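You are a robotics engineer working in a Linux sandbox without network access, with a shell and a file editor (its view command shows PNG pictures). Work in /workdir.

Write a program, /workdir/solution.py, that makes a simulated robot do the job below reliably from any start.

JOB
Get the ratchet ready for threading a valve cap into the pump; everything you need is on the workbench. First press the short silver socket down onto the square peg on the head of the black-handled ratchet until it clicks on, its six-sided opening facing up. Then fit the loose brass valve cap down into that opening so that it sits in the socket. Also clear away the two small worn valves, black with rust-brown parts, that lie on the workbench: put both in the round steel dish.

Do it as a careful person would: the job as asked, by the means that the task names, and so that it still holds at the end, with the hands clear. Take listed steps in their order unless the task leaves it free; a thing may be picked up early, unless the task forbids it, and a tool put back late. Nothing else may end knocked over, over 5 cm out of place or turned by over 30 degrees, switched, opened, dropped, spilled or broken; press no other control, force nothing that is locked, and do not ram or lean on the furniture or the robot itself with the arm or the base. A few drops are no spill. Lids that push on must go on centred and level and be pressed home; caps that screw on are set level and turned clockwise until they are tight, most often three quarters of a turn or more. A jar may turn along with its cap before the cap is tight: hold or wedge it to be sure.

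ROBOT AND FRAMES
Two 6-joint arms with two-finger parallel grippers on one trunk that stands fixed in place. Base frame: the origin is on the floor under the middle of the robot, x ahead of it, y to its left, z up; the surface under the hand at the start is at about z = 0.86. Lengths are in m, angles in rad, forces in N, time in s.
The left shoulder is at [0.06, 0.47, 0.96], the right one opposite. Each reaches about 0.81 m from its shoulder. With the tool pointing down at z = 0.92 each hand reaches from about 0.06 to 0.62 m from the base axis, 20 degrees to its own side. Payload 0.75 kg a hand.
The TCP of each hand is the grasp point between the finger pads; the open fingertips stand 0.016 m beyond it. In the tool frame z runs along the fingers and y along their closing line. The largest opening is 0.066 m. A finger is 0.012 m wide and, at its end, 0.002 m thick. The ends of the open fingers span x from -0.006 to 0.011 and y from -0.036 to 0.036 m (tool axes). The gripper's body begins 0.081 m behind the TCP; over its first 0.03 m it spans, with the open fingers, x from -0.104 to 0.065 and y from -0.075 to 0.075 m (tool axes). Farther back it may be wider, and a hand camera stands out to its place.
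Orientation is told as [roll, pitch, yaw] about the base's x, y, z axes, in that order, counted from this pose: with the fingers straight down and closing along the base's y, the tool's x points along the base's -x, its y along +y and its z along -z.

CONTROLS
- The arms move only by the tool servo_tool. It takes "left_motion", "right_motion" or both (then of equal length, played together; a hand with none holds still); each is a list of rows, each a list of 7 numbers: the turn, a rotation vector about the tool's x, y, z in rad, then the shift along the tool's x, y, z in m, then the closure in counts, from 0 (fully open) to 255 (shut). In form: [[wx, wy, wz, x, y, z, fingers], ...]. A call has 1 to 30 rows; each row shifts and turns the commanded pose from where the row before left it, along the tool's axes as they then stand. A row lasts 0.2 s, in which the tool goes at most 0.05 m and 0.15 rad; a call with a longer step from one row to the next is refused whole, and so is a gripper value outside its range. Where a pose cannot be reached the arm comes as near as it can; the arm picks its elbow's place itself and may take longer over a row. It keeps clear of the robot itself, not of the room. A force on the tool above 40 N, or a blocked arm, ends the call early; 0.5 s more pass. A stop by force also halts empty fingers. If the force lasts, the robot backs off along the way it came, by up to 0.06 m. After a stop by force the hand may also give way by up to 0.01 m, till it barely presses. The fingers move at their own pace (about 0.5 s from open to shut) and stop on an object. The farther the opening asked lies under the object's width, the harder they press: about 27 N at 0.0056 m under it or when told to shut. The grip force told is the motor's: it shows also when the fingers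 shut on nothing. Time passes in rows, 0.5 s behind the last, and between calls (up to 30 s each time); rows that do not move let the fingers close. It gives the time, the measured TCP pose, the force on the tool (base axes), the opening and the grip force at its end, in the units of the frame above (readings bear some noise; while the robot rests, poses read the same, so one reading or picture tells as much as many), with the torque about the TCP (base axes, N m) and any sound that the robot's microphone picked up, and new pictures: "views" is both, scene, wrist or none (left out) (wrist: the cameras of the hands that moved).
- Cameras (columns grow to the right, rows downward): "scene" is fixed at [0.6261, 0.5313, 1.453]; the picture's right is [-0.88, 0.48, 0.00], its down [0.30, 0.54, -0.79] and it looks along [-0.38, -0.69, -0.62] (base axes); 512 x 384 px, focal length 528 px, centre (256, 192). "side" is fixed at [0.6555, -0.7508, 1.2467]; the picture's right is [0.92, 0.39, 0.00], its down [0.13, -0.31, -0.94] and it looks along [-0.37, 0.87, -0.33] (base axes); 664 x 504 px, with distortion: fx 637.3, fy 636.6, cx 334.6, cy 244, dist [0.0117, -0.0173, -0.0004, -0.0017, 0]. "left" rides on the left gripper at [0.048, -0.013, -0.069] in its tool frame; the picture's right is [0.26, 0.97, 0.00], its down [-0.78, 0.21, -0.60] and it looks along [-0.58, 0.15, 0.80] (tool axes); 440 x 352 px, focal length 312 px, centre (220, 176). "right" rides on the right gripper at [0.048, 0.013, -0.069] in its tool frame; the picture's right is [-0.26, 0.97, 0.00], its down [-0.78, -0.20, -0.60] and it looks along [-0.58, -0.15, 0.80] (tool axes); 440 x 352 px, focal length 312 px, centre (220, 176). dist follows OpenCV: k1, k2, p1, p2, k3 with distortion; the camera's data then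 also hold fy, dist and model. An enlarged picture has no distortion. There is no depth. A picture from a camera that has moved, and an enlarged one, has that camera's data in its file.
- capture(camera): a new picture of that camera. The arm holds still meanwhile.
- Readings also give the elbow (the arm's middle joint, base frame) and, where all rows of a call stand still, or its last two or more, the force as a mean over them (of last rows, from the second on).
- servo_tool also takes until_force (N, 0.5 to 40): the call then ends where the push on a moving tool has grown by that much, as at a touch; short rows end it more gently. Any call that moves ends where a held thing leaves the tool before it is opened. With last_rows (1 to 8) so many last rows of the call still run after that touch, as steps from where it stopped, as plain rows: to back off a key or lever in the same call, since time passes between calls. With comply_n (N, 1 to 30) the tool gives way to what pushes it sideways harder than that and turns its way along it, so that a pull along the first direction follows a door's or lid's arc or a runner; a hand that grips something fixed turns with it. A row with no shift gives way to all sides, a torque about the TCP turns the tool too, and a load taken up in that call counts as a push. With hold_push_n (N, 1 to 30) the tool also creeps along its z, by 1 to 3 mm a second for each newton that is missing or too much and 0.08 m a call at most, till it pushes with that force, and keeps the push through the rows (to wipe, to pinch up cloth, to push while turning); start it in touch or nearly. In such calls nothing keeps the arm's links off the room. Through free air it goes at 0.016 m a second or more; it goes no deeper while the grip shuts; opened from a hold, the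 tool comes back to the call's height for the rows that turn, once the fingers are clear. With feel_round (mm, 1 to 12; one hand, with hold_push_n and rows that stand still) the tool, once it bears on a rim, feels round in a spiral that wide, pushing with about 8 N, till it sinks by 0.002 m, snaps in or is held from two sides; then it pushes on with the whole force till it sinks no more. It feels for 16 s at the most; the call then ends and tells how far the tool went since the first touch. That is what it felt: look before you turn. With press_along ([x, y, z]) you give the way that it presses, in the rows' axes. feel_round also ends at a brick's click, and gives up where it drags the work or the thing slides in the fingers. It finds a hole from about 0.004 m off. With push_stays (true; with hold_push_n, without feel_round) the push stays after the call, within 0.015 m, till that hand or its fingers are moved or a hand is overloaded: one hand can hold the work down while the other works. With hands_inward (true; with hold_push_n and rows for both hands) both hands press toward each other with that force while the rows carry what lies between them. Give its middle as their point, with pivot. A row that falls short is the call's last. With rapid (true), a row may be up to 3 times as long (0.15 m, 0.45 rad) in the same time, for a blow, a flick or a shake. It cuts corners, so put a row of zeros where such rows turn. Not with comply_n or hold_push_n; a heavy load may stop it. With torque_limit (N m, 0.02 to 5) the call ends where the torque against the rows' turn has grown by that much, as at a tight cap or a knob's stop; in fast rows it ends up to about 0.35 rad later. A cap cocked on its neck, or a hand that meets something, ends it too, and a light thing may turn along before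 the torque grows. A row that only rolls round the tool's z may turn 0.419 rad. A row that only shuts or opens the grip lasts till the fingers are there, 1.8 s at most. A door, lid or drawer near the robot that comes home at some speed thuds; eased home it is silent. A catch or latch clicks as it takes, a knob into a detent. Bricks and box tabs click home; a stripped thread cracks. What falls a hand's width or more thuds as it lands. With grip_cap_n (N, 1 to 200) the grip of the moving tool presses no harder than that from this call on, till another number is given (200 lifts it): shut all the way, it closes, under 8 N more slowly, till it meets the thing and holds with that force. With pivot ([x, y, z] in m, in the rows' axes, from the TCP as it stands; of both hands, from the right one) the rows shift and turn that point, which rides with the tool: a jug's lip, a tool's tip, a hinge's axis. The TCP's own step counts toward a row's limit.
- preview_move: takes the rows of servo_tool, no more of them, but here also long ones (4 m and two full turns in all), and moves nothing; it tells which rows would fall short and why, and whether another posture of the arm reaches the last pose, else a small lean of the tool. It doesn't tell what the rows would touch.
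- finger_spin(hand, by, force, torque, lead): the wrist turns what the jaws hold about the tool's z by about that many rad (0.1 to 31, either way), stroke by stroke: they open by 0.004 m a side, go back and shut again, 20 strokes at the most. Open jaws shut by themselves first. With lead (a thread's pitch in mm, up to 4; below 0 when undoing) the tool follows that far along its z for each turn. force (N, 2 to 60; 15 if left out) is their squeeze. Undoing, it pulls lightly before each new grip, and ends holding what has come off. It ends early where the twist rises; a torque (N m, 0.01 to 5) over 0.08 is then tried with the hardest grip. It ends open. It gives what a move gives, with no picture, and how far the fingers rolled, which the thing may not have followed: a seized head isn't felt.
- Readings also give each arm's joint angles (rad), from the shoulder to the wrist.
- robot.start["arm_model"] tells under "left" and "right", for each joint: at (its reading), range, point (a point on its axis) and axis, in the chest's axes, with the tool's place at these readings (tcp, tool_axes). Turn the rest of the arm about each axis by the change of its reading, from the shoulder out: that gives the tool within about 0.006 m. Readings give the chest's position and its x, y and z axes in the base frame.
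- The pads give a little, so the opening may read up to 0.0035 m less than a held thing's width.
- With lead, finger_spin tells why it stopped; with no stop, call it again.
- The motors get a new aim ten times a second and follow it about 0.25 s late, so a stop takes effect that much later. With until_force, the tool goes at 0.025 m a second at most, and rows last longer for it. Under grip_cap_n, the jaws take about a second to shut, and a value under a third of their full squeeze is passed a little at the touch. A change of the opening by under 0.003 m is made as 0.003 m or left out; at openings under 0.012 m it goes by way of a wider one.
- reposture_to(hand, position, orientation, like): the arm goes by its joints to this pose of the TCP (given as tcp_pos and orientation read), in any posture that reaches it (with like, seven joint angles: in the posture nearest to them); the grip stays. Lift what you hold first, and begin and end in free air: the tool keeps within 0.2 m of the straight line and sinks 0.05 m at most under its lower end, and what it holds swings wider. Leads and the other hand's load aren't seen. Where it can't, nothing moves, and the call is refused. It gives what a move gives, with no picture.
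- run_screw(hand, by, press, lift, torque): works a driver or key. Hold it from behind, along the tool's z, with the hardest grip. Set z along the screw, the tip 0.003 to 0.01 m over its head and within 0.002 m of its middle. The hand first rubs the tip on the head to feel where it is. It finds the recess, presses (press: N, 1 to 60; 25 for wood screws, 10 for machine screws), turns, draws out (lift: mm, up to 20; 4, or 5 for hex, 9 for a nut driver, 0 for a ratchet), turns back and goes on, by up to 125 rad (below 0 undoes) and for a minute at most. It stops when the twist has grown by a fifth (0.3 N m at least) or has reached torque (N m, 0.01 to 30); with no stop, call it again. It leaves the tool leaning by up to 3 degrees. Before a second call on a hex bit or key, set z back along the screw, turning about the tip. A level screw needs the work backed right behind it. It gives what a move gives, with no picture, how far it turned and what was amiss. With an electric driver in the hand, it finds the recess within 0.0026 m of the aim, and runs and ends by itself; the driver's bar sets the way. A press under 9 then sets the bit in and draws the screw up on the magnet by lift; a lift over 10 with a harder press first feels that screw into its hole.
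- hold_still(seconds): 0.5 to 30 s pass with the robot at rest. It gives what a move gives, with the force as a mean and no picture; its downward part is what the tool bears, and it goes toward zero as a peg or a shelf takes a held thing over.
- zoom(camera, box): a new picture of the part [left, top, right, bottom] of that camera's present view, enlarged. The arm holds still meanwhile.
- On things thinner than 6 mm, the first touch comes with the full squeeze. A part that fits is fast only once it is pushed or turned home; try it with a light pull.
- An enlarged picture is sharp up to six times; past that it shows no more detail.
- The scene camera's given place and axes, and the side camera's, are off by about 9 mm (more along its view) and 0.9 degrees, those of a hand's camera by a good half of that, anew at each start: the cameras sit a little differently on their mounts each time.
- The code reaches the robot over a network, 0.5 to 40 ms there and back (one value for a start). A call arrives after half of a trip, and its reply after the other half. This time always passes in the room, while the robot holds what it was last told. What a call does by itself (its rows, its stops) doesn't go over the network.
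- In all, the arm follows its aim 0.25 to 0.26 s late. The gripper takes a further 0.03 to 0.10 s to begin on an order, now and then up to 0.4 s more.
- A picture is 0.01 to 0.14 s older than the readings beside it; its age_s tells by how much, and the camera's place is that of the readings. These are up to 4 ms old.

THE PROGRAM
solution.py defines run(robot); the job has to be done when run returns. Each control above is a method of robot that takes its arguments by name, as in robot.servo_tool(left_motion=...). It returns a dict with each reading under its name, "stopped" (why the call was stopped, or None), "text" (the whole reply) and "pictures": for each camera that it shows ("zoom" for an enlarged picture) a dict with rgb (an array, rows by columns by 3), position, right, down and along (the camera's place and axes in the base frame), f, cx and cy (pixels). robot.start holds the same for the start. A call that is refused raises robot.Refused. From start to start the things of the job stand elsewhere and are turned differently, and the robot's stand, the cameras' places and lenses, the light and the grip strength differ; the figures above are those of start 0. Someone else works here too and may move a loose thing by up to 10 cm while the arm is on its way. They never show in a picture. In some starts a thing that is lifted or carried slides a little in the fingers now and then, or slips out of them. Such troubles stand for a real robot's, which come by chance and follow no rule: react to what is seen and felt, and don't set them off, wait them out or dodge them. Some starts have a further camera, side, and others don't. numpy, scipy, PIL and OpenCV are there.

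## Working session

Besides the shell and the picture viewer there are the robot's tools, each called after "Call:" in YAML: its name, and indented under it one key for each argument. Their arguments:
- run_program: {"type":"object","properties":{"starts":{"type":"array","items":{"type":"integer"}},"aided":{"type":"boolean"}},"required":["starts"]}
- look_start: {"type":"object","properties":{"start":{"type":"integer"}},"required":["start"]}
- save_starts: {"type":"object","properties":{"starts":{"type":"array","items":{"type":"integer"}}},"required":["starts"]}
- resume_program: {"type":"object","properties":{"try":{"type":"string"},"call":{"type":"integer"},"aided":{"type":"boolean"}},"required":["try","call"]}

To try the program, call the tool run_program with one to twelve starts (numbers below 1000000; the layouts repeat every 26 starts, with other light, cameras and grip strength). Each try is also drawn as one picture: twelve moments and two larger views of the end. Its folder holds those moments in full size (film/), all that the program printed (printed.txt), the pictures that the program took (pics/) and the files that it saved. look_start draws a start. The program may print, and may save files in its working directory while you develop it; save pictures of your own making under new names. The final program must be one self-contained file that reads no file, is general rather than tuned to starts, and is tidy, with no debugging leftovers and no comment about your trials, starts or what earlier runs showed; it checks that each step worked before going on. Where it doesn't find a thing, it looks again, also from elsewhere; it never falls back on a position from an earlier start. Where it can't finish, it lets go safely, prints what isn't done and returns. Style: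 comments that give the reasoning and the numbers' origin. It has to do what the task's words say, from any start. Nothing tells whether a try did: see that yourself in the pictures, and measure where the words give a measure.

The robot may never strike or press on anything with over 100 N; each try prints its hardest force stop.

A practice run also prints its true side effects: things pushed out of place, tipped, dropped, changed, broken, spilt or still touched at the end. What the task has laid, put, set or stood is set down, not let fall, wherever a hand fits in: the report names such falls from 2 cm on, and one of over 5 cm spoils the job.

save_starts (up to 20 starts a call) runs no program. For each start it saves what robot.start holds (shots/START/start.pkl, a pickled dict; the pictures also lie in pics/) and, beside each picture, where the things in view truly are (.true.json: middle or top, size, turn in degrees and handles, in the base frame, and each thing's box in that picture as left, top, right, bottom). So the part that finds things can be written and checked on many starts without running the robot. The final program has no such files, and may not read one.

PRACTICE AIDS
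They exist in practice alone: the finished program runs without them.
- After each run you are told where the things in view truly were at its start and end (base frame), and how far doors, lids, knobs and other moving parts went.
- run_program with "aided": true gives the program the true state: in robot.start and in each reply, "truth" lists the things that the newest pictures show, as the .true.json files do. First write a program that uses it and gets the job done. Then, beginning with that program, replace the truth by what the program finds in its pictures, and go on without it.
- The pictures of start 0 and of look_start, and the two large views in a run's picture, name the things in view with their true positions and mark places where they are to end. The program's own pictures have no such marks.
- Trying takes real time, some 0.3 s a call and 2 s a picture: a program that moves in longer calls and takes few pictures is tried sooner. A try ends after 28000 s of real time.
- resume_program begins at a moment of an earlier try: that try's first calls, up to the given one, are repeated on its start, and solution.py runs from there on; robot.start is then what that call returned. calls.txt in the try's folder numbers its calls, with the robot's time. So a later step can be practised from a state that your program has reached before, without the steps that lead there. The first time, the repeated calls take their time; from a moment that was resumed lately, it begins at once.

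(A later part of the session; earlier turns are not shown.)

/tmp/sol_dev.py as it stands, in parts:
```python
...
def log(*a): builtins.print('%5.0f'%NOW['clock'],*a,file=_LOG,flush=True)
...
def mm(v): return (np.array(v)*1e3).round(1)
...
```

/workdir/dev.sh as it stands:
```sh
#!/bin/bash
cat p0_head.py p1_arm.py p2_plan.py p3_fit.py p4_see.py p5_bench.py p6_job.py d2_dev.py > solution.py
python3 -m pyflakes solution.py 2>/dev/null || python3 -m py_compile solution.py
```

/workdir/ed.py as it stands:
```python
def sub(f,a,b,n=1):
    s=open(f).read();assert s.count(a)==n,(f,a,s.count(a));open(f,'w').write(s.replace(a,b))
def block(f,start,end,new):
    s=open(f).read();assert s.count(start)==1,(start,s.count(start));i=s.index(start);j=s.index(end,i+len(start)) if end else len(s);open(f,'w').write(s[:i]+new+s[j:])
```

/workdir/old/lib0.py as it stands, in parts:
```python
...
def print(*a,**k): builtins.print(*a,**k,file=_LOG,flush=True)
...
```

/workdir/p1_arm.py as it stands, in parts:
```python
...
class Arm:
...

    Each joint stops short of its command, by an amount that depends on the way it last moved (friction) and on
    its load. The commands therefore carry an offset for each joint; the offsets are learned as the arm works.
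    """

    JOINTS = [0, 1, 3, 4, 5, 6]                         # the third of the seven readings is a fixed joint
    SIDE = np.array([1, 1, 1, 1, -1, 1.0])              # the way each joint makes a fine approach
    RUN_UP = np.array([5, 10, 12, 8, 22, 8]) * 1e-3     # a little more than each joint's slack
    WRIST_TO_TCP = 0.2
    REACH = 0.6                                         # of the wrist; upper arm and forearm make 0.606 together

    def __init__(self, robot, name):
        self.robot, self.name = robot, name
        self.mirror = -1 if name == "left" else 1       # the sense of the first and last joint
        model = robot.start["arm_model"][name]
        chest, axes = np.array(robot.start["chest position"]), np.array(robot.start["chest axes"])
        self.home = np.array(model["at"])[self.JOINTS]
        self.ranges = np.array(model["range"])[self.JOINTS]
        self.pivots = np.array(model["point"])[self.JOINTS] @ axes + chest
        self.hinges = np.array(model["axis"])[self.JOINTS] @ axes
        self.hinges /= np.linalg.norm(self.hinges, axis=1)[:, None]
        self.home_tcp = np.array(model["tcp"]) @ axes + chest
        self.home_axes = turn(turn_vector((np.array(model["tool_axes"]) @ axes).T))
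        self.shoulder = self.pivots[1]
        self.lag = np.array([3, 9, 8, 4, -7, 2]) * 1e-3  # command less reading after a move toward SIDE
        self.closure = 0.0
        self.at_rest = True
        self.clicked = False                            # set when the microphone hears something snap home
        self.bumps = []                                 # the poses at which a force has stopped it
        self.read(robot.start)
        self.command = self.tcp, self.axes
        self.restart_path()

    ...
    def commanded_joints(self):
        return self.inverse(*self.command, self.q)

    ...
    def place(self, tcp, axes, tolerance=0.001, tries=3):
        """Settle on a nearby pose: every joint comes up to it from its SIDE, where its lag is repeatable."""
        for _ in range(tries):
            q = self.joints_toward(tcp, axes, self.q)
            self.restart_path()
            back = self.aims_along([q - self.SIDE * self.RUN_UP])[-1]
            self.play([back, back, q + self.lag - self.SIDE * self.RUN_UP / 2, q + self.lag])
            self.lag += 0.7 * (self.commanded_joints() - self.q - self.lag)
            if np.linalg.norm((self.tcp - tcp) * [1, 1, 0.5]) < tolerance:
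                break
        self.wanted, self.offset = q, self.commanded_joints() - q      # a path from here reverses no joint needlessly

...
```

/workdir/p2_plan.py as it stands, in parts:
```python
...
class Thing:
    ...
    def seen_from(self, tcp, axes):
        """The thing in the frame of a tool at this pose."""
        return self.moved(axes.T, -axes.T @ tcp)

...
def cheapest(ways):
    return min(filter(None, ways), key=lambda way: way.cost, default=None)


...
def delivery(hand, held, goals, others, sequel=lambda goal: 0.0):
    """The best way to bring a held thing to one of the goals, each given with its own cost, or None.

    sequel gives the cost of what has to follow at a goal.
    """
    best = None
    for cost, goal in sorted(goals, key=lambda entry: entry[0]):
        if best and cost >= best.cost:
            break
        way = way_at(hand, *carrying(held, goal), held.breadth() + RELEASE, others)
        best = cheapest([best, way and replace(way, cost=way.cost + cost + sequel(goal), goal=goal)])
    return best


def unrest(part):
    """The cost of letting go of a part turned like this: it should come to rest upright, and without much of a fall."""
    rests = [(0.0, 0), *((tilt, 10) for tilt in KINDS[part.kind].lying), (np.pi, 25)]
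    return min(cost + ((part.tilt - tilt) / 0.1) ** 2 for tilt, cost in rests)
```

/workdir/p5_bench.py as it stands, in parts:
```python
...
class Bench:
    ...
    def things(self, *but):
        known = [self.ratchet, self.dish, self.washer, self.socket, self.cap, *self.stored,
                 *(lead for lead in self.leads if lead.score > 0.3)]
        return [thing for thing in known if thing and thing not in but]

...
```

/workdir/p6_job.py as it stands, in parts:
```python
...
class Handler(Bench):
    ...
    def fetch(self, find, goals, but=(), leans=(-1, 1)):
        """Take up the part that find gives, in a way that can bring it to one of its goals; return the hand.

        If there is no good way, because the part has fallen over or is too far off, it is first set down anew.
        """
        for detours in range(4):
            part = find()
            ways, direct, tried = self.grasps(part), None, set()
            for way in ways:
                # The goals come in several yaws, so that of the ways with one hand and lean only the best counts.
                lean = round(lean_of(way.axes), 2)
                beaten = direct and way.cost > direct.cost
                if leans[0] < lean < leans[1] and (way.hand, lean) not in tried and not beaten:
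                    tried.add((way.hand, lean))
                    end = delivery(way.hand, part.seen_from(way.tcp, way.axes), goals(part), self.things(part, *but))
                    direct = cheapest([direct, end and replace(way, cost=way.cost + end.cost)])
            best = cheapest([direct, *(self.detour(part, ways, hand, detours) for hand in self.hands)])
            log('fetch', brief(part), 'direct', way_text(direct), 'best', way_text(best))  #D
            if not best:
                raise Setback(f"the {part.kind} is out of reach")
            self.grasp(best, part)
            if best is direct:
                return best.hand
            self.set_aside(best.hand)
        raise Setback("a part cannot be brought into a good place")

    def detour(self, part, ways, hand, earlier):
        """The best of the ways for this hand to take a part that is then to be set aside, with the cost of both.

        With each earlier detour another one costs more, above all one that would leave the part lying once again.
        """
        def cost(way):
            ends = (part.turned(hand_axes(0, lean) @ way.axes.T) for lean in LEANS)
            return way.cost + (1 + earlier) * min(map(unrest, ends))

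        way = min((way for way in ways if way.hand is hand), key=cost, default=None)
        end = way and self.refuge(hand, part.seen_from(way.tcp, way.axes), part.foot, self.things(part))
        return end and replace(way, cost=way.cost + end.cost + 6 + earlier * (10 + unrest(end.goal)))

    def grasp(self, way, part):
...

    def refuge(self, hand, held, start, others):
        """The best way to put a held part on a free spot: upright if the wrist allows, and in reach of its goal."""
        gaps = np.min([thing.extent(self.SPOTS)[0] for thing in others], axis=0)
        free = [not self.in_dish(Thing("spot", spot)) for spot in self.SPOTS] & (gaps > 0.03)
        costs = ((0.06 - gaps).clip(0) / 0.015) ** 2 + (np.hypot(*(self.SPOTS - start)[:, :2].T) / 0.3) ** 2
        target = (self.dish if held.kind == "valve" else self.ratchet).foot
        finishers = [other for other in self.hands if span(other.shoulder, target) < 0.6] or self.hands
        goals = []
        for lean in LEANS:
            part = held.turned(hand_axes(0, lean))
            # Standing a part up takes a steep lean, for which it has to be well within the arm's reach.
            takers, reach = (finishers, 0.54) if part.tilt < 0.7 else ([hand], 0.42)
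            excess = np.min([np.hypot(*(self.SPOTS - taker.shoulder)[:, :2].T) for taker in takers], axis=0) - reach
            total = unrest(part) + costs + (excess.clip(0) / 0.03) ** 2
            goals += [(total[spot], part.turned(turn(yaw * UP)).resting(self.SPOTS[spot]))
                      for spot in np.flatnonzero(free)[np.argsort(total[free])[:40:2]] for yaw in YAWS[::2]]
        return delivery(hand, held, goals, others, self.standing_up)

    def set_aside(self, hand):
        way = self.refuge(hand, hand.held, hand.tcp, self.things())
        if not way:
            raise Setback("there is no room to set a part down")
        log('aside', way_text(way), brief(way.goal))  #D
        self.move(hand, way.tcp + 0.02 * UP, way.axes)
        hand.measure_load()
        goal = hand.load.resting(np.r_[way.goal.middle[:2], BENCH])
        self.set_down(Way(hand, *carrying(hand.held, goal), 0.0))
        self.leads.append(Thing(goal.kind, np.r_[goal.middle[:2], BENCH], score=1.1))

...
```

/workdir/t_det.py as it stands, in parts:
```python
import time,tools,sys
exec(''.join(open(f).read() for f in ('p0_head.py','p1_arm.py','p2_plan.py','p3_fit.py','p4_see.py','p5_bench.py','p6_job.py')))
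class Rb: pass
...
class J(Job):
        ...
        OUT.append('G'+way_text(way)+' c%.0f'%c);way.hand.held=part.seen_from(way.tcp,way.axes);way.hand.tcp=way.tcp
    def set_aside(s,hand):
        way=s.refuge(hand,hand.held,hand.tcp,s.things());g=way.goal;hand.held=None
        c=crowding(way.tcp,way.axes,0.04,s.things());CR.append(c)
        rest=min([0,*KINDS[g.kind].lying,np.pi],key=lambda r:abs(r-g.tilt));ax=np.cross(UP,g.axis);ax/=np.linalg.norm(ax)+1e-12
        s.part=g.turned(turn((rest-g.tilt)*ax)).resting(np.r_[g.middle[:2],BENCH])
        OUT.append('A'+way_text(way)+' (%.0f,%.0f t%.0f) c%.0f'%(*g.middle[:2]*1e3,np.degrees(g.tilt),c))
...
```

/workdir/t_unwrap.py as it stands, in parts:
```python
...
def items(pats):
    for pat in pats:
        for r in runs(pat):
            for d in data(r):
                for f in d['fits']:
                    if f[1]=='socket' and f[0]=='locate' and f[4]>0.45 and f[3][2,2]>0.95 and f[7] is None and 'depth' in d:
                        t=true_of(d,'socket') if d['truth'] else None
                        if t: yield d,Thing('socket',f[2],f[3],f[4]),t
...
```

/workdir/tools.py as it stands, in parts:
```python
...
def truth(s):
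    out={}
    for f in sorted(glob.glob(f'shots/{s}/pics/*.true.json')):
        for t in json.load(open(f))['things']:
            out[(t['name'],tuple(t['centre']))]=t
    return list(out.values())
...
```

```bash
cd /workdir && cat > e1.py <<'E'
from ed import *
sub('p2_plan.py','''        best = cheapest([best, way and replace(way, cost=way.cost + cost + sequel(goal), goal=goal)])
''','''        if way and not (best and way.cost + cost >= best.cost):
            best = cheapest([best, replace(way, cost=way.cost + cost + sequel(goal), goal=goal)])
''')
sub('p6_job.py','''            self.set_aside(best.hand)
''','''            self.set_aside(best.hand, detours)
''')
sub('p6_job.py','''        end = way and self.refuge(hand, part.seen_from(way.tcp, way.axes), part.foot, self.things(part))
        return end and replace(way, cost=way.cost + end.cost + 6 + earlier * (10 + unrest(end.goal)))
''','''        end = way and self.refuge(hand, part.seen_from(way.tcp, way.axes), part.foot, self.things(part), earlier)
        return end and replace(way, cost=way.cost + end.cost + 6 + 10 * earlier)
''')
sub('p6_job.py','def refuge(self, hand, held, start, others):','def refuge(self, hand, held, start, others, earlier):')
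sub('p6_job.py','total = unrest(part) + costs','total = (1 + earlier) * unrest(part) + costs')
sub('p6_job.py','''    def set_aside(self, hand):
        way = self.refuge(hand, hand.held, hand.tcp, self.things())''','''    def set_aside(self, hand, earlier=0):
        way = self.refuge(hand, hand.held, hand.tcp, self.things(), earlier)''')
sub('t_det.py','''def set_aside(s,hand):
        way=s.refuge(hand,hand.held,hand.tcp,s.things());''','''def set_aside(s,hand,e):
        way=s.refuge(hand,hand.held,hand.tcp,s.things(),e);''')
E
python3 e1.py; (python3 t_det.py 1 "[1,1]" > a.txt & python3 t_det.py 2 "[0,1]" > b.txt; wait); cat a.txt b.txt | cut -c1-250
```

```text
0 cap t78 [582.  92.] axis 20 wash 34 Gl-70/48 c33 Al30/22 (450,300 t79) c0 Gl-65/38 c0 Al-30/-39 (410,320 t1) c0 Gl-3/15 c0
4 cap t78 [584. 114.] axis -148 wash 32 Gl-58/48 c13 Al-60/22 (310,320 t79) c0 Gl35/38 c0 Al-30/-39 (430,320 t1) c0 Gl3/15 c0
14 cap t78 [413. 168.] axis 126 wash 203 Gl-54/30 c11 Al-60/30 (410,260 t78) c0 Gl-60/38 c0 Al-210/-39 (310,-120 t1) c0 Gr30/15 c0
16 cap t78 [306. 259.] axis -20 wash 260 Gl-20/-28 c13 Al-60/48 (350,280 t2) c0 Gl-60/15 c0
detours [ 0 27 25] crowding [ 0.3  3.4  5.8 33.3] 263s
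1 socket t65 [456. -90.] axis 75 wash 65 Gr75/30 c10 Ar-90/5 (310,-320 t90) c0 Gr90/48 c0 Ar-90/-39 (470,-320 t3) c0 Gr90/22 c0
10 socket t65 [536. 260.] axis 84 wash 80 Gl-96/22 c9 Al-30/-39 (410,300 t4) c0 Gl-30/15 c0
detours [ 0 24 28] crowding [ 0.   0.1  2.9 10.3] 236s
```

```bash
cd /workdir && cat > t_cl.py <<'E'
import tools,collections,numpy as np
np.set_printoptions(suppress=True,precision=2,linewidth=200)
A=collections.defaultdict(list)
for s in range(26):
    for t in tools.truth(s):
        if 'centre' in t and 'size' in t: A[t['name']].append([*t['centre'],*t['size']])
for k,v in A.items():
    v=np.array(v)
    if v[:,2].min()<1.15: print(k[:22].ljust(22),len(v),'x',v[:,0].min().round(2),v[:,0].max().round(2),'y',v[:,1].min().round(2),v[:,1].max().round(2),'z',v[:,2].max().round(2),'size',v[:,3:].max(0))
E
python3 t_cl.py
```

```text
brass valve cap        26 x 0.26 0.53 y -0.03 0.26 z 0.87 size [0.03 0.02 0.03]
wrench socket          26 x 0.28 0.49 y 0.01 0.34 z 0.88 size [0.03 0.03 0.03]
worn valve             52 x 0.3 0.53 y -0.14 0.2 z 0.87 size [0.02 0.02 0.02]
steel parts dish       26 x 0.3 0.45 y -0.32 -0.11 z 0.88 size [0.15 0.15 0.04]
ratchet wrench         26 x 0.31 0.36 y 0.05 0.15 z 0.87 size [0.25 0.03 0.03]
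flat screwdriver       23 x 0.5 0.55 y 0.37 0.47 z 0.87 size [0.21 0.02 0.02]
relief valve           18 x 0.63 0.68 y -0.04 0.06 z 1.14 size [0.03 0.02 0.06]
torque wrench          2 x 0.57 0.57 y 0.55 0.55 z 0.87 size [0.25 0.04 0.03]
long-nose pliers       1 x 0.4 0.4 y 0.64 0.64 z 0.87 size [0.18 0.04 0.01]
```

View /workdir/start0/pics/000_side.png

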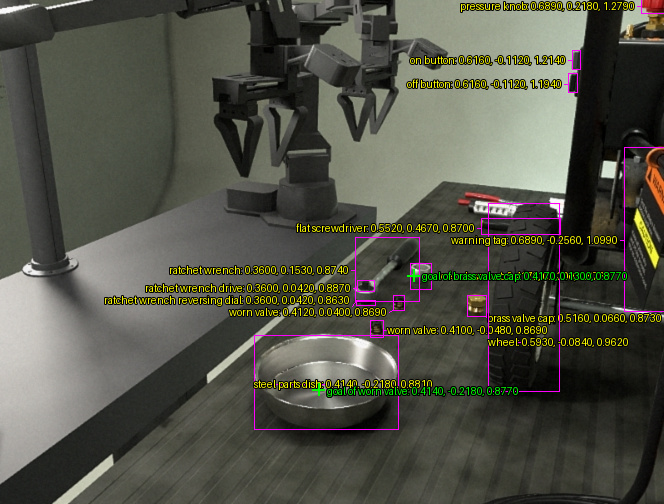

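```bash
cd /workdir && cat > e1.py <<'E'
from ed import *
sub('p1_arm.py','''    WRIST_TO_TCP = 0.2
''','''    LAG = np.array([3, 9, 8, 4, -7, 2]) * 1e-3          # the usual command less reading after a move toward SIDE
    WRIST_TO_TCP = 0.2
''')
sub('p1_arm.py','''        self.lag = np.array([3, 9, 8, 4, -7, 2]) * 1e-3  # command less reading after a move toward SIDE
''','''        self.lag = self.LAG
''')
sub('p1_arm.py','''            self.lag += 0.7 * (self.commanded_joints() - self.q - self.lag)
''','''            log('     PL', mm(self.tcp - tcp), mm(self.commanded_joints() - self.q - self.LAG).round())  #D
            # More than friction can account for means that the hand has met something, which must not be learned.
            lag = np.clip(self.commanded_joints() - self.q, self.LAG - 0.015, self.LAG + 0.015)
            self.lag = self.lag + 0.7 * (lag - self.lag)
''')
E
python3 e1.py; ./dev.sh
```

```text
(no output)
```

Call:
run_program:
  starts: [146,153,154,155,156,157,158,159,160,161,162,163]
  aided: true

```text
start 146: the program ran to its end; ended at 281 s after 268 calls; force stops 0; side effects: none; picture: runs/063_start146/film.png
truly, at the start (base frame, m): ratchet wrench drive middle [0.31, -0.008, 0.887], turned to -0.0 degrees (shut 0.0, open 360.0); brass valve cap middle [0.399, 0.227, 0.873], turned 101.0 degrees; wrench socket middle [0.442, 0.043, 0.876], turned 62.0 degrees; worn valve middle [0.304, -0.082, 0.869], turned 170.0 degrees; steel parts dish middle [0.426, -0.219, 0.881], turned -5.0 degrees; worn valve middle [0.362, 0.006, 0.869], turned 140.0 degrees; ratchet wrench middle [0.31, 0.103, 0.874], turned -90.0 degrees; ratchet wrench reversing dial middle [0.31, -0.008, 0.863], turned to -0.0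 degrees (shut 0.0, open 40.0); wheel middle [0.543, -0.134, 0.962], turned to -0.0 degrees (shut 0.0, open 360.0); off button middle [0.566, -0.162, 1.194], slid to -0.0 (shut 0.0, open 0.004); coupler sleeve middle [0.568, 0.168, 1.209], slid to -0.0 (shut 0.0, open 0.005); on button middle [0.566, -0.162, 1.214], slid to -0.0 (shut 0.0, open 0.004); relief valve middle [0.63, 0.011, 1.144], turned 0.0 degrees; brass blanking plug middle [0.635, 0.033, 1.208], turned 0.0 degrees; warning tag middle [0.639, -0.306, 1.099], turned to -0.0 degrees (shut 0.0, open 80.0); pressure knob middle [0.639, 0.168, 1.279], turned to 0.0 degrees (shut 0.0, open 330.0)
truly, at the end (base frame, m): ratchet wrench drive middle [0.311, -0.013, 0.887], turned to 0.1 degrees (shut 0.0, open 360.0); brass valve cap middle [0.311, -0.013, 0.909], turned 38.0 degrees; wrench socket middle [0.311, -0.013, 0.898], turned 96.0 degrees; worn valve middle [0.408, -0.241, 0.883], turned 166.0 degrees; steel parts dish middle [0.426, -0.219, 0.881], turned -5.0 degrees; worn valve middle [0.436, -0.206, 0.883], turned 48.0 degrees; ratchet wrench middle [0.31, 0.098, 0.874], turned -90.0 degrees; off button middle [0.566, -0.162, 1.194], slid to -0.0 (shut 0.0, open 0.004); on button middle [0.566, -0.162, 1.214], slid to -0.0 (shut 0.0, open 0.004); coupler sleeve middle [0.568, 0.168, 1.209], slid to -0.0 (shut 0.0, open 0.005); flat screwdriver middle [0.502, 0.417, 0.87], turned 1.0 degrees; wheel middle [0.543, -0.134, 0.962], turned to -0.0 degrees (shut 0.0, open 360.0); torque setting grip middle [0.399, 0.509, 0.874], turned to 0.0 degrees (shut 0.0, open 300.0); warning tag middle [0.639, -0.306, 1.099], turned to -0.0 degrees (shut 0.0, open 80.0); ratchet wrench reversing dial middle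 [0.311, -0.013, 0.863], turned to 0.2 degrees (shut 0.0, open 40.0); long-nose pliers middle [0.403, 0.587, 0.866], turned 8.0 degrees
truly, parts that move: ratchet wrench drive turns from 0 (shut) to 360 (open) degrees: -0 at the start, -0 to 0.4 on the way, 0.1 at the end; ratchet wrench reversing dial turns from 0 (shut) to 40 (open) degrees: -0 at the start, -0 to 0.2 on the way, 0.2 at the end; wheel turns from 0 (shut) to 360 (open) degrees: -0 at the start, -0 to -0 on the way, -0 at the end; off button slides from 0 (shut) to 4 (open) mm: -0 at the start, -0 to -0 on the way, -0 at the end; coupler sleeve slides from 0 (shut) to 5 (open) mm: -0 at the start, -0 to -0 on the way, -0 at the end; on button slides from 0 (shut) to 4 (open) mm: -0 at the start, -0 to -0 on the way, -0 at the end; warning tag turns from 0 (shut) to 80 (open) degrees: -0 at the start, -0 to -0 on the way, -0 at the end; pressure knob turns from 0 (shut) to 330 (open) degrees: 0 at the start, 0 to 0 on the way, 0 at the end
Done: the socket has clicked on, the cap sits in it, and both valves are in the dish.

start 153: the program ran to its end; ended at 271 s after 257 calls; force stops 0; side effects: none; picture: runs/063_start153/film.png
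truly, at the start (base frame, m): ratchet wrench drive middle [0.31, 0.042, 0.887], turned to -0.0 degrees (shut 0.0, open 360.0); brass valve cap middle [0.408, 0.141, 0.873], turned 46.0 degrees; wrench socket middle [0.45, 0.259, 0.876], turned 136.0 degrees; worn valve middle [0.416, -0.054, 0.869], turned -34.0 degrees; steel parts dish middle [0.33, -0.217, 0.881], turned 140.0 degrees; worn valve middle [0.427, 0.055, 0.869], turned -44.0 degrees; ratchet wrench middle [0.31, 0.153, 0.874], turned -90.0 degrees; coupler sleeve middle [0.568, 0.218, 1.209], slid to -0.0 (shut 0.0, open 0.005); off button middle [0.566, -0.112, 1.194], slid to -0.0 (shut 0.0, open 0.004); wheel middle [0.543, -0.084, 0.962], turned to -0.0 degrees (shut 0.0, open 360.0); on button middle [0.566, -0.112, 1.214], slid to -0.0 (shut 0.0, open 0.004); relief valve middle [0.63, 0.061, 1.144], turned 0.0 degrees; brass blanking plug middle [0.635, 0.083, 1.208], turned 0.0 degrees; flat screwdriver middle [0.502, 0.467, 0.87], turned 1.0 degrees; pressure knob middle [0.639, 0.218, 1.279], turned to 0.0 degrees (shut 0.0, open 330.0); warning tag middle [0.639, -0.256, 1.099], turned to -0.0 degrees (shut 0.0, open 80.0)
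truly, at the end (base frame, m): ratchet wrench drive middle [0.31, 0.039, 0.887], turned to 1.9 degrees (shut 0.0, open 360.0); brass valve cap middle [0.31, 0.036, 0.91], turned 36.0 degrees; wrench socket middle [0.31, 0.039, 0.898], turned 98.0 degrees; worn valve middle [0.339, -0.189, 0.883], turned 0.0 degrees; steel parts dish middle [0.33, -0.217, 0.881], turned 140.0 degrees; worn valve middle [0.318, -0.227, 0.883], turned -44.0 degrees; ratchet wrench middle [0.309, 0.15, 0.874], turned -89.0 degrees; coupler sleeve middle [0.568, 0.218, 1.209], slid to -0.0 (shut 0.0, open 0.005); off button middle [0.566, -0.112, 1.194], slid to -0.0 (shut 0.0, open 0.004); on button middle [0.566, -0.112, 1.214], slid to -0.0 (shut 0.0, open 0.004); warning tag middle [0.639, -0.256, 1.099], turned to -0.0 degrees (shut 0.0, open 80.0); wheel middle [0.543, -0.084, 0.962], turned to -0.0 degrees (shut 0.0, open 360.0); pressure knob middle [0.639, 0.218, 1.279], turned to 0.0 degrees (shut 0.0, open 330.0); relief valve middle [0.63, 0.061, 1.144], turned 0.0 degrees; brass blanking plug middle [0.635, 0.083, 1.208], turned 0.0 degrees
truly, parts that move: ratchet wrench drive turns from 0 (shut) to 360 (open) degrees: -0 at the start, -0.1 to 1.9 on the way, 1.9 at the end; coupler sleeve slides from 0 (shut) to 5 (open) mm: -0 at the start, -0 to -0 on the way, -0 at the end; off button slides from 0 (shut) to 4 (open) mm: -0 at the start, -0 to -0 on the way, -0 at the end; wheel turns from 0 (shut) to 360 (open) degrees: -0 at the start, -0 to -0 on the way, -0 at the end; on button slides from 0 (shut) to 4 (open) mm: -0 at the start, -0 to -0 on the way, -0 at the end; pressure knob turns from 0 (shut) to 330 (open) degrees: 0 at the start, 0 to 0 on the way, 0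 at the end; warning tag turns from 0 (shut) to 80 (open) degrees: -0 at the start, -0 to -0 on the way, -0 at the end; torque setting grip turns from 0 (shut) to 300 (open) degrees: 0 at the start, 0 to 0 on the way, 0 at the end
Done: the socket has clicked on, the cap sits in it, and both valves are in the dish.

start 154: the program ran to its end; ended at 326 s after 293 calls; force stops 0; side effects: none; picture: runs/063_start154/film.png
truly, at the start (base frame, m): ratchet wrench drive middle [0.31, -0.008, 0.887], turned to -0.0 degrees (shut 0.0, open 360.0); brass valve cap middle [0.418, 0.093, 0.873], turned -50.0 degrees; wrench socket middle [0.428, 0.183, 0.876], turned 0.0 degrees; worn valve middle [0.37, 0.028, 0.869], turned -122.0 degrees; steel parts dish middle [0.421, -0.208, 0.881], turned -76.0 degrees; worn valve middle [0.474, 0.028, 0.869], turned 37.0 degrees; ratchet wrench middle [0.31, 0.103, 0.874], turned -90.0 degrees; ratchet wrench reversing dial middle [0.31, -0.008, 0.863], turned to -0.0 degrees (shut 0.0, open 40.0); coupler sleeve middle [0.568, 0.168, 1.209], slid to -0.0 (shut 0.0, open 0.005); wheel middle [0.543, -0.134, 0.962], turned to -0.0 degrees (shut 0.0, open 360.0); off button middle [0.566, -0.162, 1.194], slid to -0.0 (shut 0.0, open 0.004); on button middle [0.566, -0.162, 1.214], slid to -0.0 (shut 0.0, open 0.004); flat screwdriver middle [0.502, 0.417, 0.87], turned 1.0 degrees; relief valve middle [0.63, 0.011, 1.144], turned 0.0 degrees; pressure knob middle [0.639, 0.168, 1.279], turned to 0.0 degrees (shut 0.0, open 330.0); brass blanking plug middle [0.635, 0.033, 1.208], turned 0.0 degrees
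truly, at the end (base frame, m): ratchet wrench drive middle [0.313, -0.008, 0.887], turned to 4.2 degrees (shut 0.0, open 360.0); brass valve cap middle [0.313, -0.011, 0.91], turned -50.0 degrees; wrench socket middle [0.313, -0.008, 0.898], turned 11.0 degrees; worn valve middle [0.427, -0.178, 0.883], turned -180.0 degrees; steel parts dish middle [0.421, -0.208, 0.881], turned -76.0 degrees; worn valve middle [0.447, -0.218, 0.883], turned 1.0 degrees; ratchet wrench middle [0.311, 0.103, 0.874], turned -89.0 degrees; off button middle [0.566, -0.162, 1.194], slid to -0.0 (shut 0.0, open 0.004); on button middle [0.566, -0.162, 1.214], slid to -0.0 (shut 0.0, open 0.004); coupler sleeve middle [0.568, 0.168, 1.209], slid to -0.0 (shut 0.0, open 0.005); flat screwdriver middle [0.502, 0.417, 0.87], turned 1.0 degrees; wheel middle [0.543, -0.134, 0.962], turned to -0.0 degrees (shut 0.0, open 360.0); torque setting grip middle [0.399, 0.509, 0.874], turned to 0.0 degrees (shut 0.0, open 300.0); warning tag middle [0.639, -0.306, 1.099], turned to -0.0 degrees (shut 0.0, open 80.0); ratchet wrench reversing dial middle [0.313, -0.008, 0.863], turned to 0.0 degrees (shut 0.0, open 40.0); long-nose pliers middle [0.403, 0.587, 0.866], turned 8.0 degrees
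truly, parts that move: ratchet wrench drive turns from 0 (shut) to 360 (open) degrees: -0 at the start, -0 to 4.2 on the way, 4.2 at the end; ratchet wrench reversing dial turns from 0 (shut) to 40 (open) degrees: -0 at the start, -0 to 0.1 on the way, 0 at the end; coupler sleeve slides from 0 (shut) to 5 (open) mm: -0 at the start, -0 to -0 on the way, -0 at the end; wheel turns from 0 (shut) to 360 (open) degrees: -0 at the start, -0 to -0 on the way, -0 at the end; off button slides from 0 (shut) to 4 (open) mm: -0 at the start, -0 to -0 on the way, -0 at the end; on button slides from 0 (shut) to 4 (open) mm: -0 at the start, -0 to -0 on the way, -0 at the end; pressure knob turns from 0 (shut) to 330 (open) degrees: 0 at the start, 0 to 0 on the way, 0 at the end; warning tag turns from 0 (shut) to 80 (open) degrees: -0 at the start, -0 to -0 on the way, -0 at the end
Looking again: the valve is not where it was.
Done: the socket has clicked on, the cap sits in it, and both valves are in the dish.

start 155: the program ran to its end; ended at 484 s after 423 calls; force stops 0; side effects: none; picture: runs/063_start155/film.png
truly, at the start (base frame, m): ratchet wrench drive middle [0.31, 0.042, 0.887], turned to -0.0 degrees (shut 0.0, open 360.0); brass valve cap middle [0.261, 0.199, 0.873], turned 66.0 degrees; wrench socket middle [0.397, 0.317, 0.876], turned -3.0 degrees; worn valve middle [0.454, 0.096, 0.869], turned 119.0 degrees; steel parts dish middle [0.35, -0.109, 0.881], turned -43.0 degrees; worn valve middle [0.48, -0.045, 0.869], turned -164.0 degrees; coupler sleeve middle [0.568, 0.218, 1.209], slid to -0.0 (shut 0.0, open 0.005); ratchet wrench middle [0.31, 0.153, 0.874], turned -90.0 degrees; wheel middle [0.543, -0.084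, 0.962], turned to -0.0 degrees (shut 0.0, open 360.0); off button middle [0.566, -0.112, 1.194], slid to -0.0 (shut 0.0, open 0.004); on button middle [0.566, -0.112, 1.214], slid to -0.0 (shut 0.0, open 0.004); relief valve middle [0.63, 0.061, 1.144], turned 0.0 degrees; flat screwdriver middle [0.502, 0.467, 0.87], turned 1.0 degrees; brass blanking plug middle [0.635, 0.083, 1.208], turned 0.0 degrees; torque setting grip middle [0.399, 0.559, 0.874], turned to 0.0 degrees (shut 0.0, open 300.0); warning tag middle [0.639, -0.256, 1.099], turned to -0.0 degrees (shut 0.0, open 80.0)
truly, at the end (base frame, m): ratchet wrench drive middle [0.31, 0.039, 0.887], turned to -0.1 degrees (shut 0.0, open 360.0); brass valve cap middle [0.311, 0.038, 0.91], turned 35.0 degrees; wrench socket middle [0.31, 0.039, 0.898], turned -84.0 degrees; worn valve middle [0.34, -0.08, 0.882], turned -128.0 degrees; steel parts dish middle [0.35, -0.109, 0.881], turned -43.0 degrees; worn valve middle [0.347, -0.127, 0.883], turned 164.0 degrees; ratchet wrench middle [0.31, 0.15, 0.874], turned -90.0 degrees; coupler sleeve middle [0.568, 0.218, 1.209], slid to -0.0 (shut 0.0, open 0.005); off button middle [0.566, -0.112, 1.194], slid to -0.0 (shut 0.0, open 0.004); on button middle [0.566, -0.112, 1.214], slid to -0.0 (shut 0.0, open 0.004); warning tag middle [0.639, -0.256, 1.099], turned to -0.0 degrees (shut 0.0, open 80.0); wheel middle [0.543, -0.084, 0.962], turned to -0.0 degrees (shut 0.0, open 360.0); relief valve middle [0.63, 0.061, 1.144], turned 0.0 degrees; brass blanking plug middle [0.635, 0.083, 1.208], turned 0.0 degrees
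truly, parts that move: ratchet wrench drive turns from 0 (shut) to 360 (open) degrees: -0 at the start, -0.1 to 0.1 on the way, -0.1 at the end; coupler sleeve slides from 0 (shut) to 5 (open) mm: -0 at the start, -0 to -0 on the way, -0 at the end; wheel turns from 0 (shut) to 360 (open) degrees: -0 at the start, -0 to -0 on the way, -0 at the end; off button slides from 0 (shut) to 4 (open) mm: -0 at the start, -0 to -0 on the way, -0 at the end; on button slides from 0 (shut) to 4 (open) mm: -0 at the start, -0 to -0 on the way, -0 at the end; torque setting grip turns from 0 (shut) to 300 (open) degrees: 0 at the start, 0 to 0 on the way, 0 at the end; warning tag turns from 0 (shut) to 80 (open) degrees: -0 at the start, -0 to -0 on the way, -0 at the end; ratchet wrench reversing dial turns from 0 (shut) to 40 (open) degrees: -0 at the start, -0 to 0.1 on the way, 0.1 at the end
Looking again: the socket is not where it was.
Looking again: the dish is not where it was.
Looking again: the dish is out of reach.
Done: the socket has clicked on, the cap sits in it, and both valves are in the dish.

start 156: the program ran to its end; ended at 263 s after 253 calls; force stops 0; side effects: none; picture: runs/063_start156/film.png
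truly, at the start (base frame, m): ratchet wrench drive middle [0.36, 0.042, 0.887], turned to -0.0 degrees (shut 0.0, open 360.0); brass valve cap middle [0.516, 0.066, 0.873], turned -172.0 degrees; wrench socket middle [0.417, 0.13, 0.876], turned -42.0 degrees; worn valve middle [0.41, -0.048, 0.869], turned 50.0 degrees; steel parts dish middle [0.414, -0.218, 0.881], turned -31.0 degrees; worn valve middle [0.412, 0.04, 0.869], turned -33.0 degrees; ratchet wrench middle [0.36, 0.153, 0.874], turned -90.0 degrees; ratchet wrench reversing dial middle [0.36, 0.042, 0.863], turned to -0.0 degrees (shut 0.0, open 40.0); wheel middle [0.593, -0.084, 0.962], turned to -0.0 degrees (shut 0.0, open 360.0); coupler sleeve middle [0.618, 0.218, 1.209], slid to -0.0 (shut 0.0, open 0.005); off button middle [0.616, -0.112, 1.194], slid to -0.0 (shut 0.0, open 0.004); on button middle [0.616, -0.112, 1.214], slid to -0.0 (shut 0.0, open 0.004); relief valve middle [0.68, 0.061, 1.144], turned 0.0 degrees; flat screwdriver middle [0.552, 0.467, 0.87], turned 1.0 degrees; brass blanking plug middle [0.685, 0.083, 1.208], turned 0.0 degrees; pressure knob middle [0.689, 0.218, 1.279], turned to 0.0 degrees (shut 0.0, open 330.0)
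truly, at the end (base frame, m): ratchet wrench drive middle [0.362, 0.041, 0.887], turned to 30.2 degrees (shut 0.0, open 360.0); brass valve cap middle [0.362, 0.039, 0.91], turned -170.0 degrees; wrench socket middle [0.362, 0.041, 0.898], turned -50.0 degrees; worn valve middle [0.406, -0.237, 0.883], turned 64.0 degrees; steel parts dish middle [0.414, -0.218, 0.881], turned -31.0 degrees; worn valve middle [0.428, -0.199, 0.883], turned -125.0 degrees; ratchet wrench middle [0.361, 0.152, 0.874], turned -90.0 degrees; coupler sleeve middle [0.618, 0.218, 1.209], slid to -0.0 (shut 0.0, open 0.005); ratchet wrench reversing dial middle [0.362, 0.041, 0.863], turned to 0.0 degrees (shut 0.0, open 40.0); flat screwdriver middle [0.552, 0.467, 0.87], turned 1.0 degrees; off button middle [0.616, -0.112, 1.194], slid to -0.0 (shut 0.0, open 0.004); on button middle [0.616, -0.112, 1.214], slid to -0.0 (shut 0.0, open 0.004); torque setting grip middle [0.449, 0.559, 0.874], turned to 0.0 degrees (shut 0.0, open 300.0); wheel middle [0.593, -0.084, 0.962], turned to -0.0 degrees (shut 0.0, open 360.0); warning tag middle [0.689, -0.256, 1.099], turned to -0.0 degrees (shut 0.0, open 80.0)
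truly, parts that move: ratchet wrench drive turns from 0 (shut) to 360 (open) degrees: -0 at the start, -0 to 30.2 on the way, 30.2 at the end; ratchet wrench reversing dial turns from 0 (shut) to 40 (open) degrees: -0 at the start, -0 to 0.3 on the way, 0 at the end; wheel turns from 0 (shut) to 360 (open) degrees: -0 at the start, -0 to -0 on the way, -0 at the end; coupler sleeve slides from 0 (shut) to 5 (open) mm: -0 at the start, -0 to -0 on the way, -0 at the end; off button slides from 0 (shut) to 4 (open) mm: -0 at the start, -0 to -0 on the way, -0 at the end; on button slides from 0 (shut) to 4 (open) mm: -0 at the start, -0 to -0 on the way, -0 at the end; pressure knob turns from 0 (shut) to 330 (open) degrees: 0 at the start, 0 to 0 on the way, 0 at the end; warning tag turns from 0 (shut) to 80 (open) degrees: -0 at the start, -0 to -0 on the way, -0 at the end
Done: the socket has clicked on, the cap sits in it, and both valves are in the dish.

start 157: the program ran to its end; ended at 339 s after 330 calls; force stops 0; side effects: none; picture: runs/063_start157/film.png
truly, at the start (base frame, m): ratchet wrench drive middle [0.31, -0.058, 0.887], turned to -0.0 degrees (shut 0.0, open 360.0); brass valve cap middle [0.459, 0.075, 0.873], turned -94.0 degrees; wrench socket middle [0.449, 0.008, 0.876], turned 50.0 degrees; worn valve middle [0.417, -0.053, 0.869], turned 163.0 degrees; steel parts dish middle [0.38, -0.228, 0.881], turned 1.0 degrees; worn valve middle [0.471, -0.048, 0.869], turned -9.0 degrees; ratchet wrench middle [0.31, 0.053, 0.874], turned -90.0 degrees; coupler sleeve middle [0.568, 0.118, 1.209], slid to -0.0 (shut 0.0, open 0.005); off button middle [0.566, -0.212, 1.194], slid to -0.0 (shut 0.0, open 0.004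); wheel middle [0.543, -0.184, 0.962], turned to -0.0 degrees (shut 0.0, open 360.0); on button middle [0.566, -0.212, 1.214], slid to -0.0 (shut 0.0, open 0.004); brass blanking plug middle [0.635, -0.017, 1.208], turned 0.0 degrees; flat screwdriver middle [0.502, 0.368, 0.87], turned 1.0 degrees; warning tag middle [0.639, -0.355, 1.099], turned to -0.0 degrees (shut 0.0, open 80.0)
truly, at the end (base frame, m): ratchet wrench drive middle [0.316, -0.066, 0.887], turned to 3.1 degrees (shut 0.0, open 360.0); brass valve cap middle [0.315, -0.067, 0.91], turned -84.0 degrees; wrench socket middle [0.316, -0.066, 0.898], turned 99.0 degrees; worn valve middle [0.396, -0.204, 0.883], turned 160.0 degrees; steel parts dish middle [0.38, -0.228, 0.881], turned 1.0 degrees; worn valve middle [0.395, -0.245, 0.883], turned -7.0 degrees; off button middle [0.566, -0.212, 1.194], slid to -0.0 (shut 0.0, open 0.004); on button middle [0.566, -0.212, 1.214], slid to -0.0 (shut 0.0, open 0.004); flat screwdriver middle [0.502, 0.368, 0.87], turned 1.0 degrees; torque setting grip middle [0.398, 0.459, 0.874], turned to 0.0 degrees (shut 0.0, open 300.0); wheel middle [0.543, -0.184, 0.962], turned to -0.0 degrees (shut 0.0, open 360.0); ratchet wrench middle [0.312, 0.045, 0.874], turned -88.0 degrees; coupler sleeve middle [0.568, 0.118, 1.209], slid to -0.0 (shut 0.0, open 0.005); warning tag middle [0.639, -0.355, 1.099], turned to -0.0 degrees (shut 0.0, open 80.0); long-nose pliers middle [0.403, 0.537, 0.866], turned 8.0 degrees; pliers handle middle [0.378, 0.57, 0.866], turned to 16.0 degrees (shut 0.0, open 24.0)
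truly, parts that move: ratchet wrench drive turns from 0 (shut) to 360 (open) degrees: -0 at the start, -0.1 to 3.1 on the way, 3.1 at the end; coupler sleeve slides from 0 (shut) to 5 (open) mm: -0 at the start, -0 to -0 on the way, -0 at the end; off button slides from 0 (shut) to 4 (open) mm: -0 at the start, -0 to -0 on the way, -0 at the end; wheel turns from 0 (shut) to 360 (open) degrees: -0 at the start, -0 to -0 on the way, -0 at the end; on button slides from 0 (shut) to 4 (open) mm: -0 at the start, -0 to -0 on the way, -0 at the end; warning tag turns from 0 (shut) to 80 (open) degrees: -0 at the start, -0 to -0 on the way, -0 at the end; torque setting grip turns from 0 (shut) to 300 (open) degrees: 0 at the start, 0 to 0 on the way, 0 at the end; pliers handle turns from 0 (shut) to 24 (open) degrees: 16 at the start, 16 to 16 on the way, 16 at the end
Looking again: the cap is not where it was.
Done: the socket has clicked on, the cap sits in it, and both valves are in the dish.

start 158: the program ran to its end; ended at 250 s after 247 calls; force stops 0; side effects: none; picture: runs/063_start158/film.png
truly, at the start (base frame, m): ratchet wrench drive middle [0.31, -0.008, 0.887], turned to -0.0 degrees (shut 0.0, open 360.0); brass valve cap middle [0.401, 0.074, 0.873], turned 63.0 degrees; wrench socket middle [0.46, 0.225, 0.876], turned -172.0 degrees; worn valve middle [0.343, -0.071, 0.869], turned 104.0 degrees; steel parts dish middle [0.436, -0.203, 0.881], turned -138.0 degrees; worn valve middle [0.39, 0.117, 0.869], turned -7.0 degrees; ratchet wrench middle [0.31, 0.103, 0.874], turned -90.0 degrees; coupler sleeve middle [0.568, 0.168, 1.209], slid to -0.0 (shut 0.0, open 0.005); wheel middle [0.543, -0.134, 0.962],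 turned to -0.0 degrees (shut 0.0, open 360.0); off button middle [0.566, -0.162, 1.194], slid to -0.0 (shut 0.0, open 0.004); on button middle [0.566, -0.162, 1.214], slid to -0.0 (shut 0.0, open 0.004); relief valve middle [0.63, 0.011, 1.144], turned 0.0 degrees; brass blanking plug middle [0.635, 0.033, 1.208], turned 0.0 degrees; flat screwdriver middle [0.502, 0.418, 0.87], turned 1.0 degrees; pressure knob middle [0.639, 0.168, 1.279], turned to 0.0 degrees (shut 0.0, open 330.0); warning tag middle [0.639, -0.305, 1.099], turned to -0.0 degrees (shut 0.0, open 80.0)
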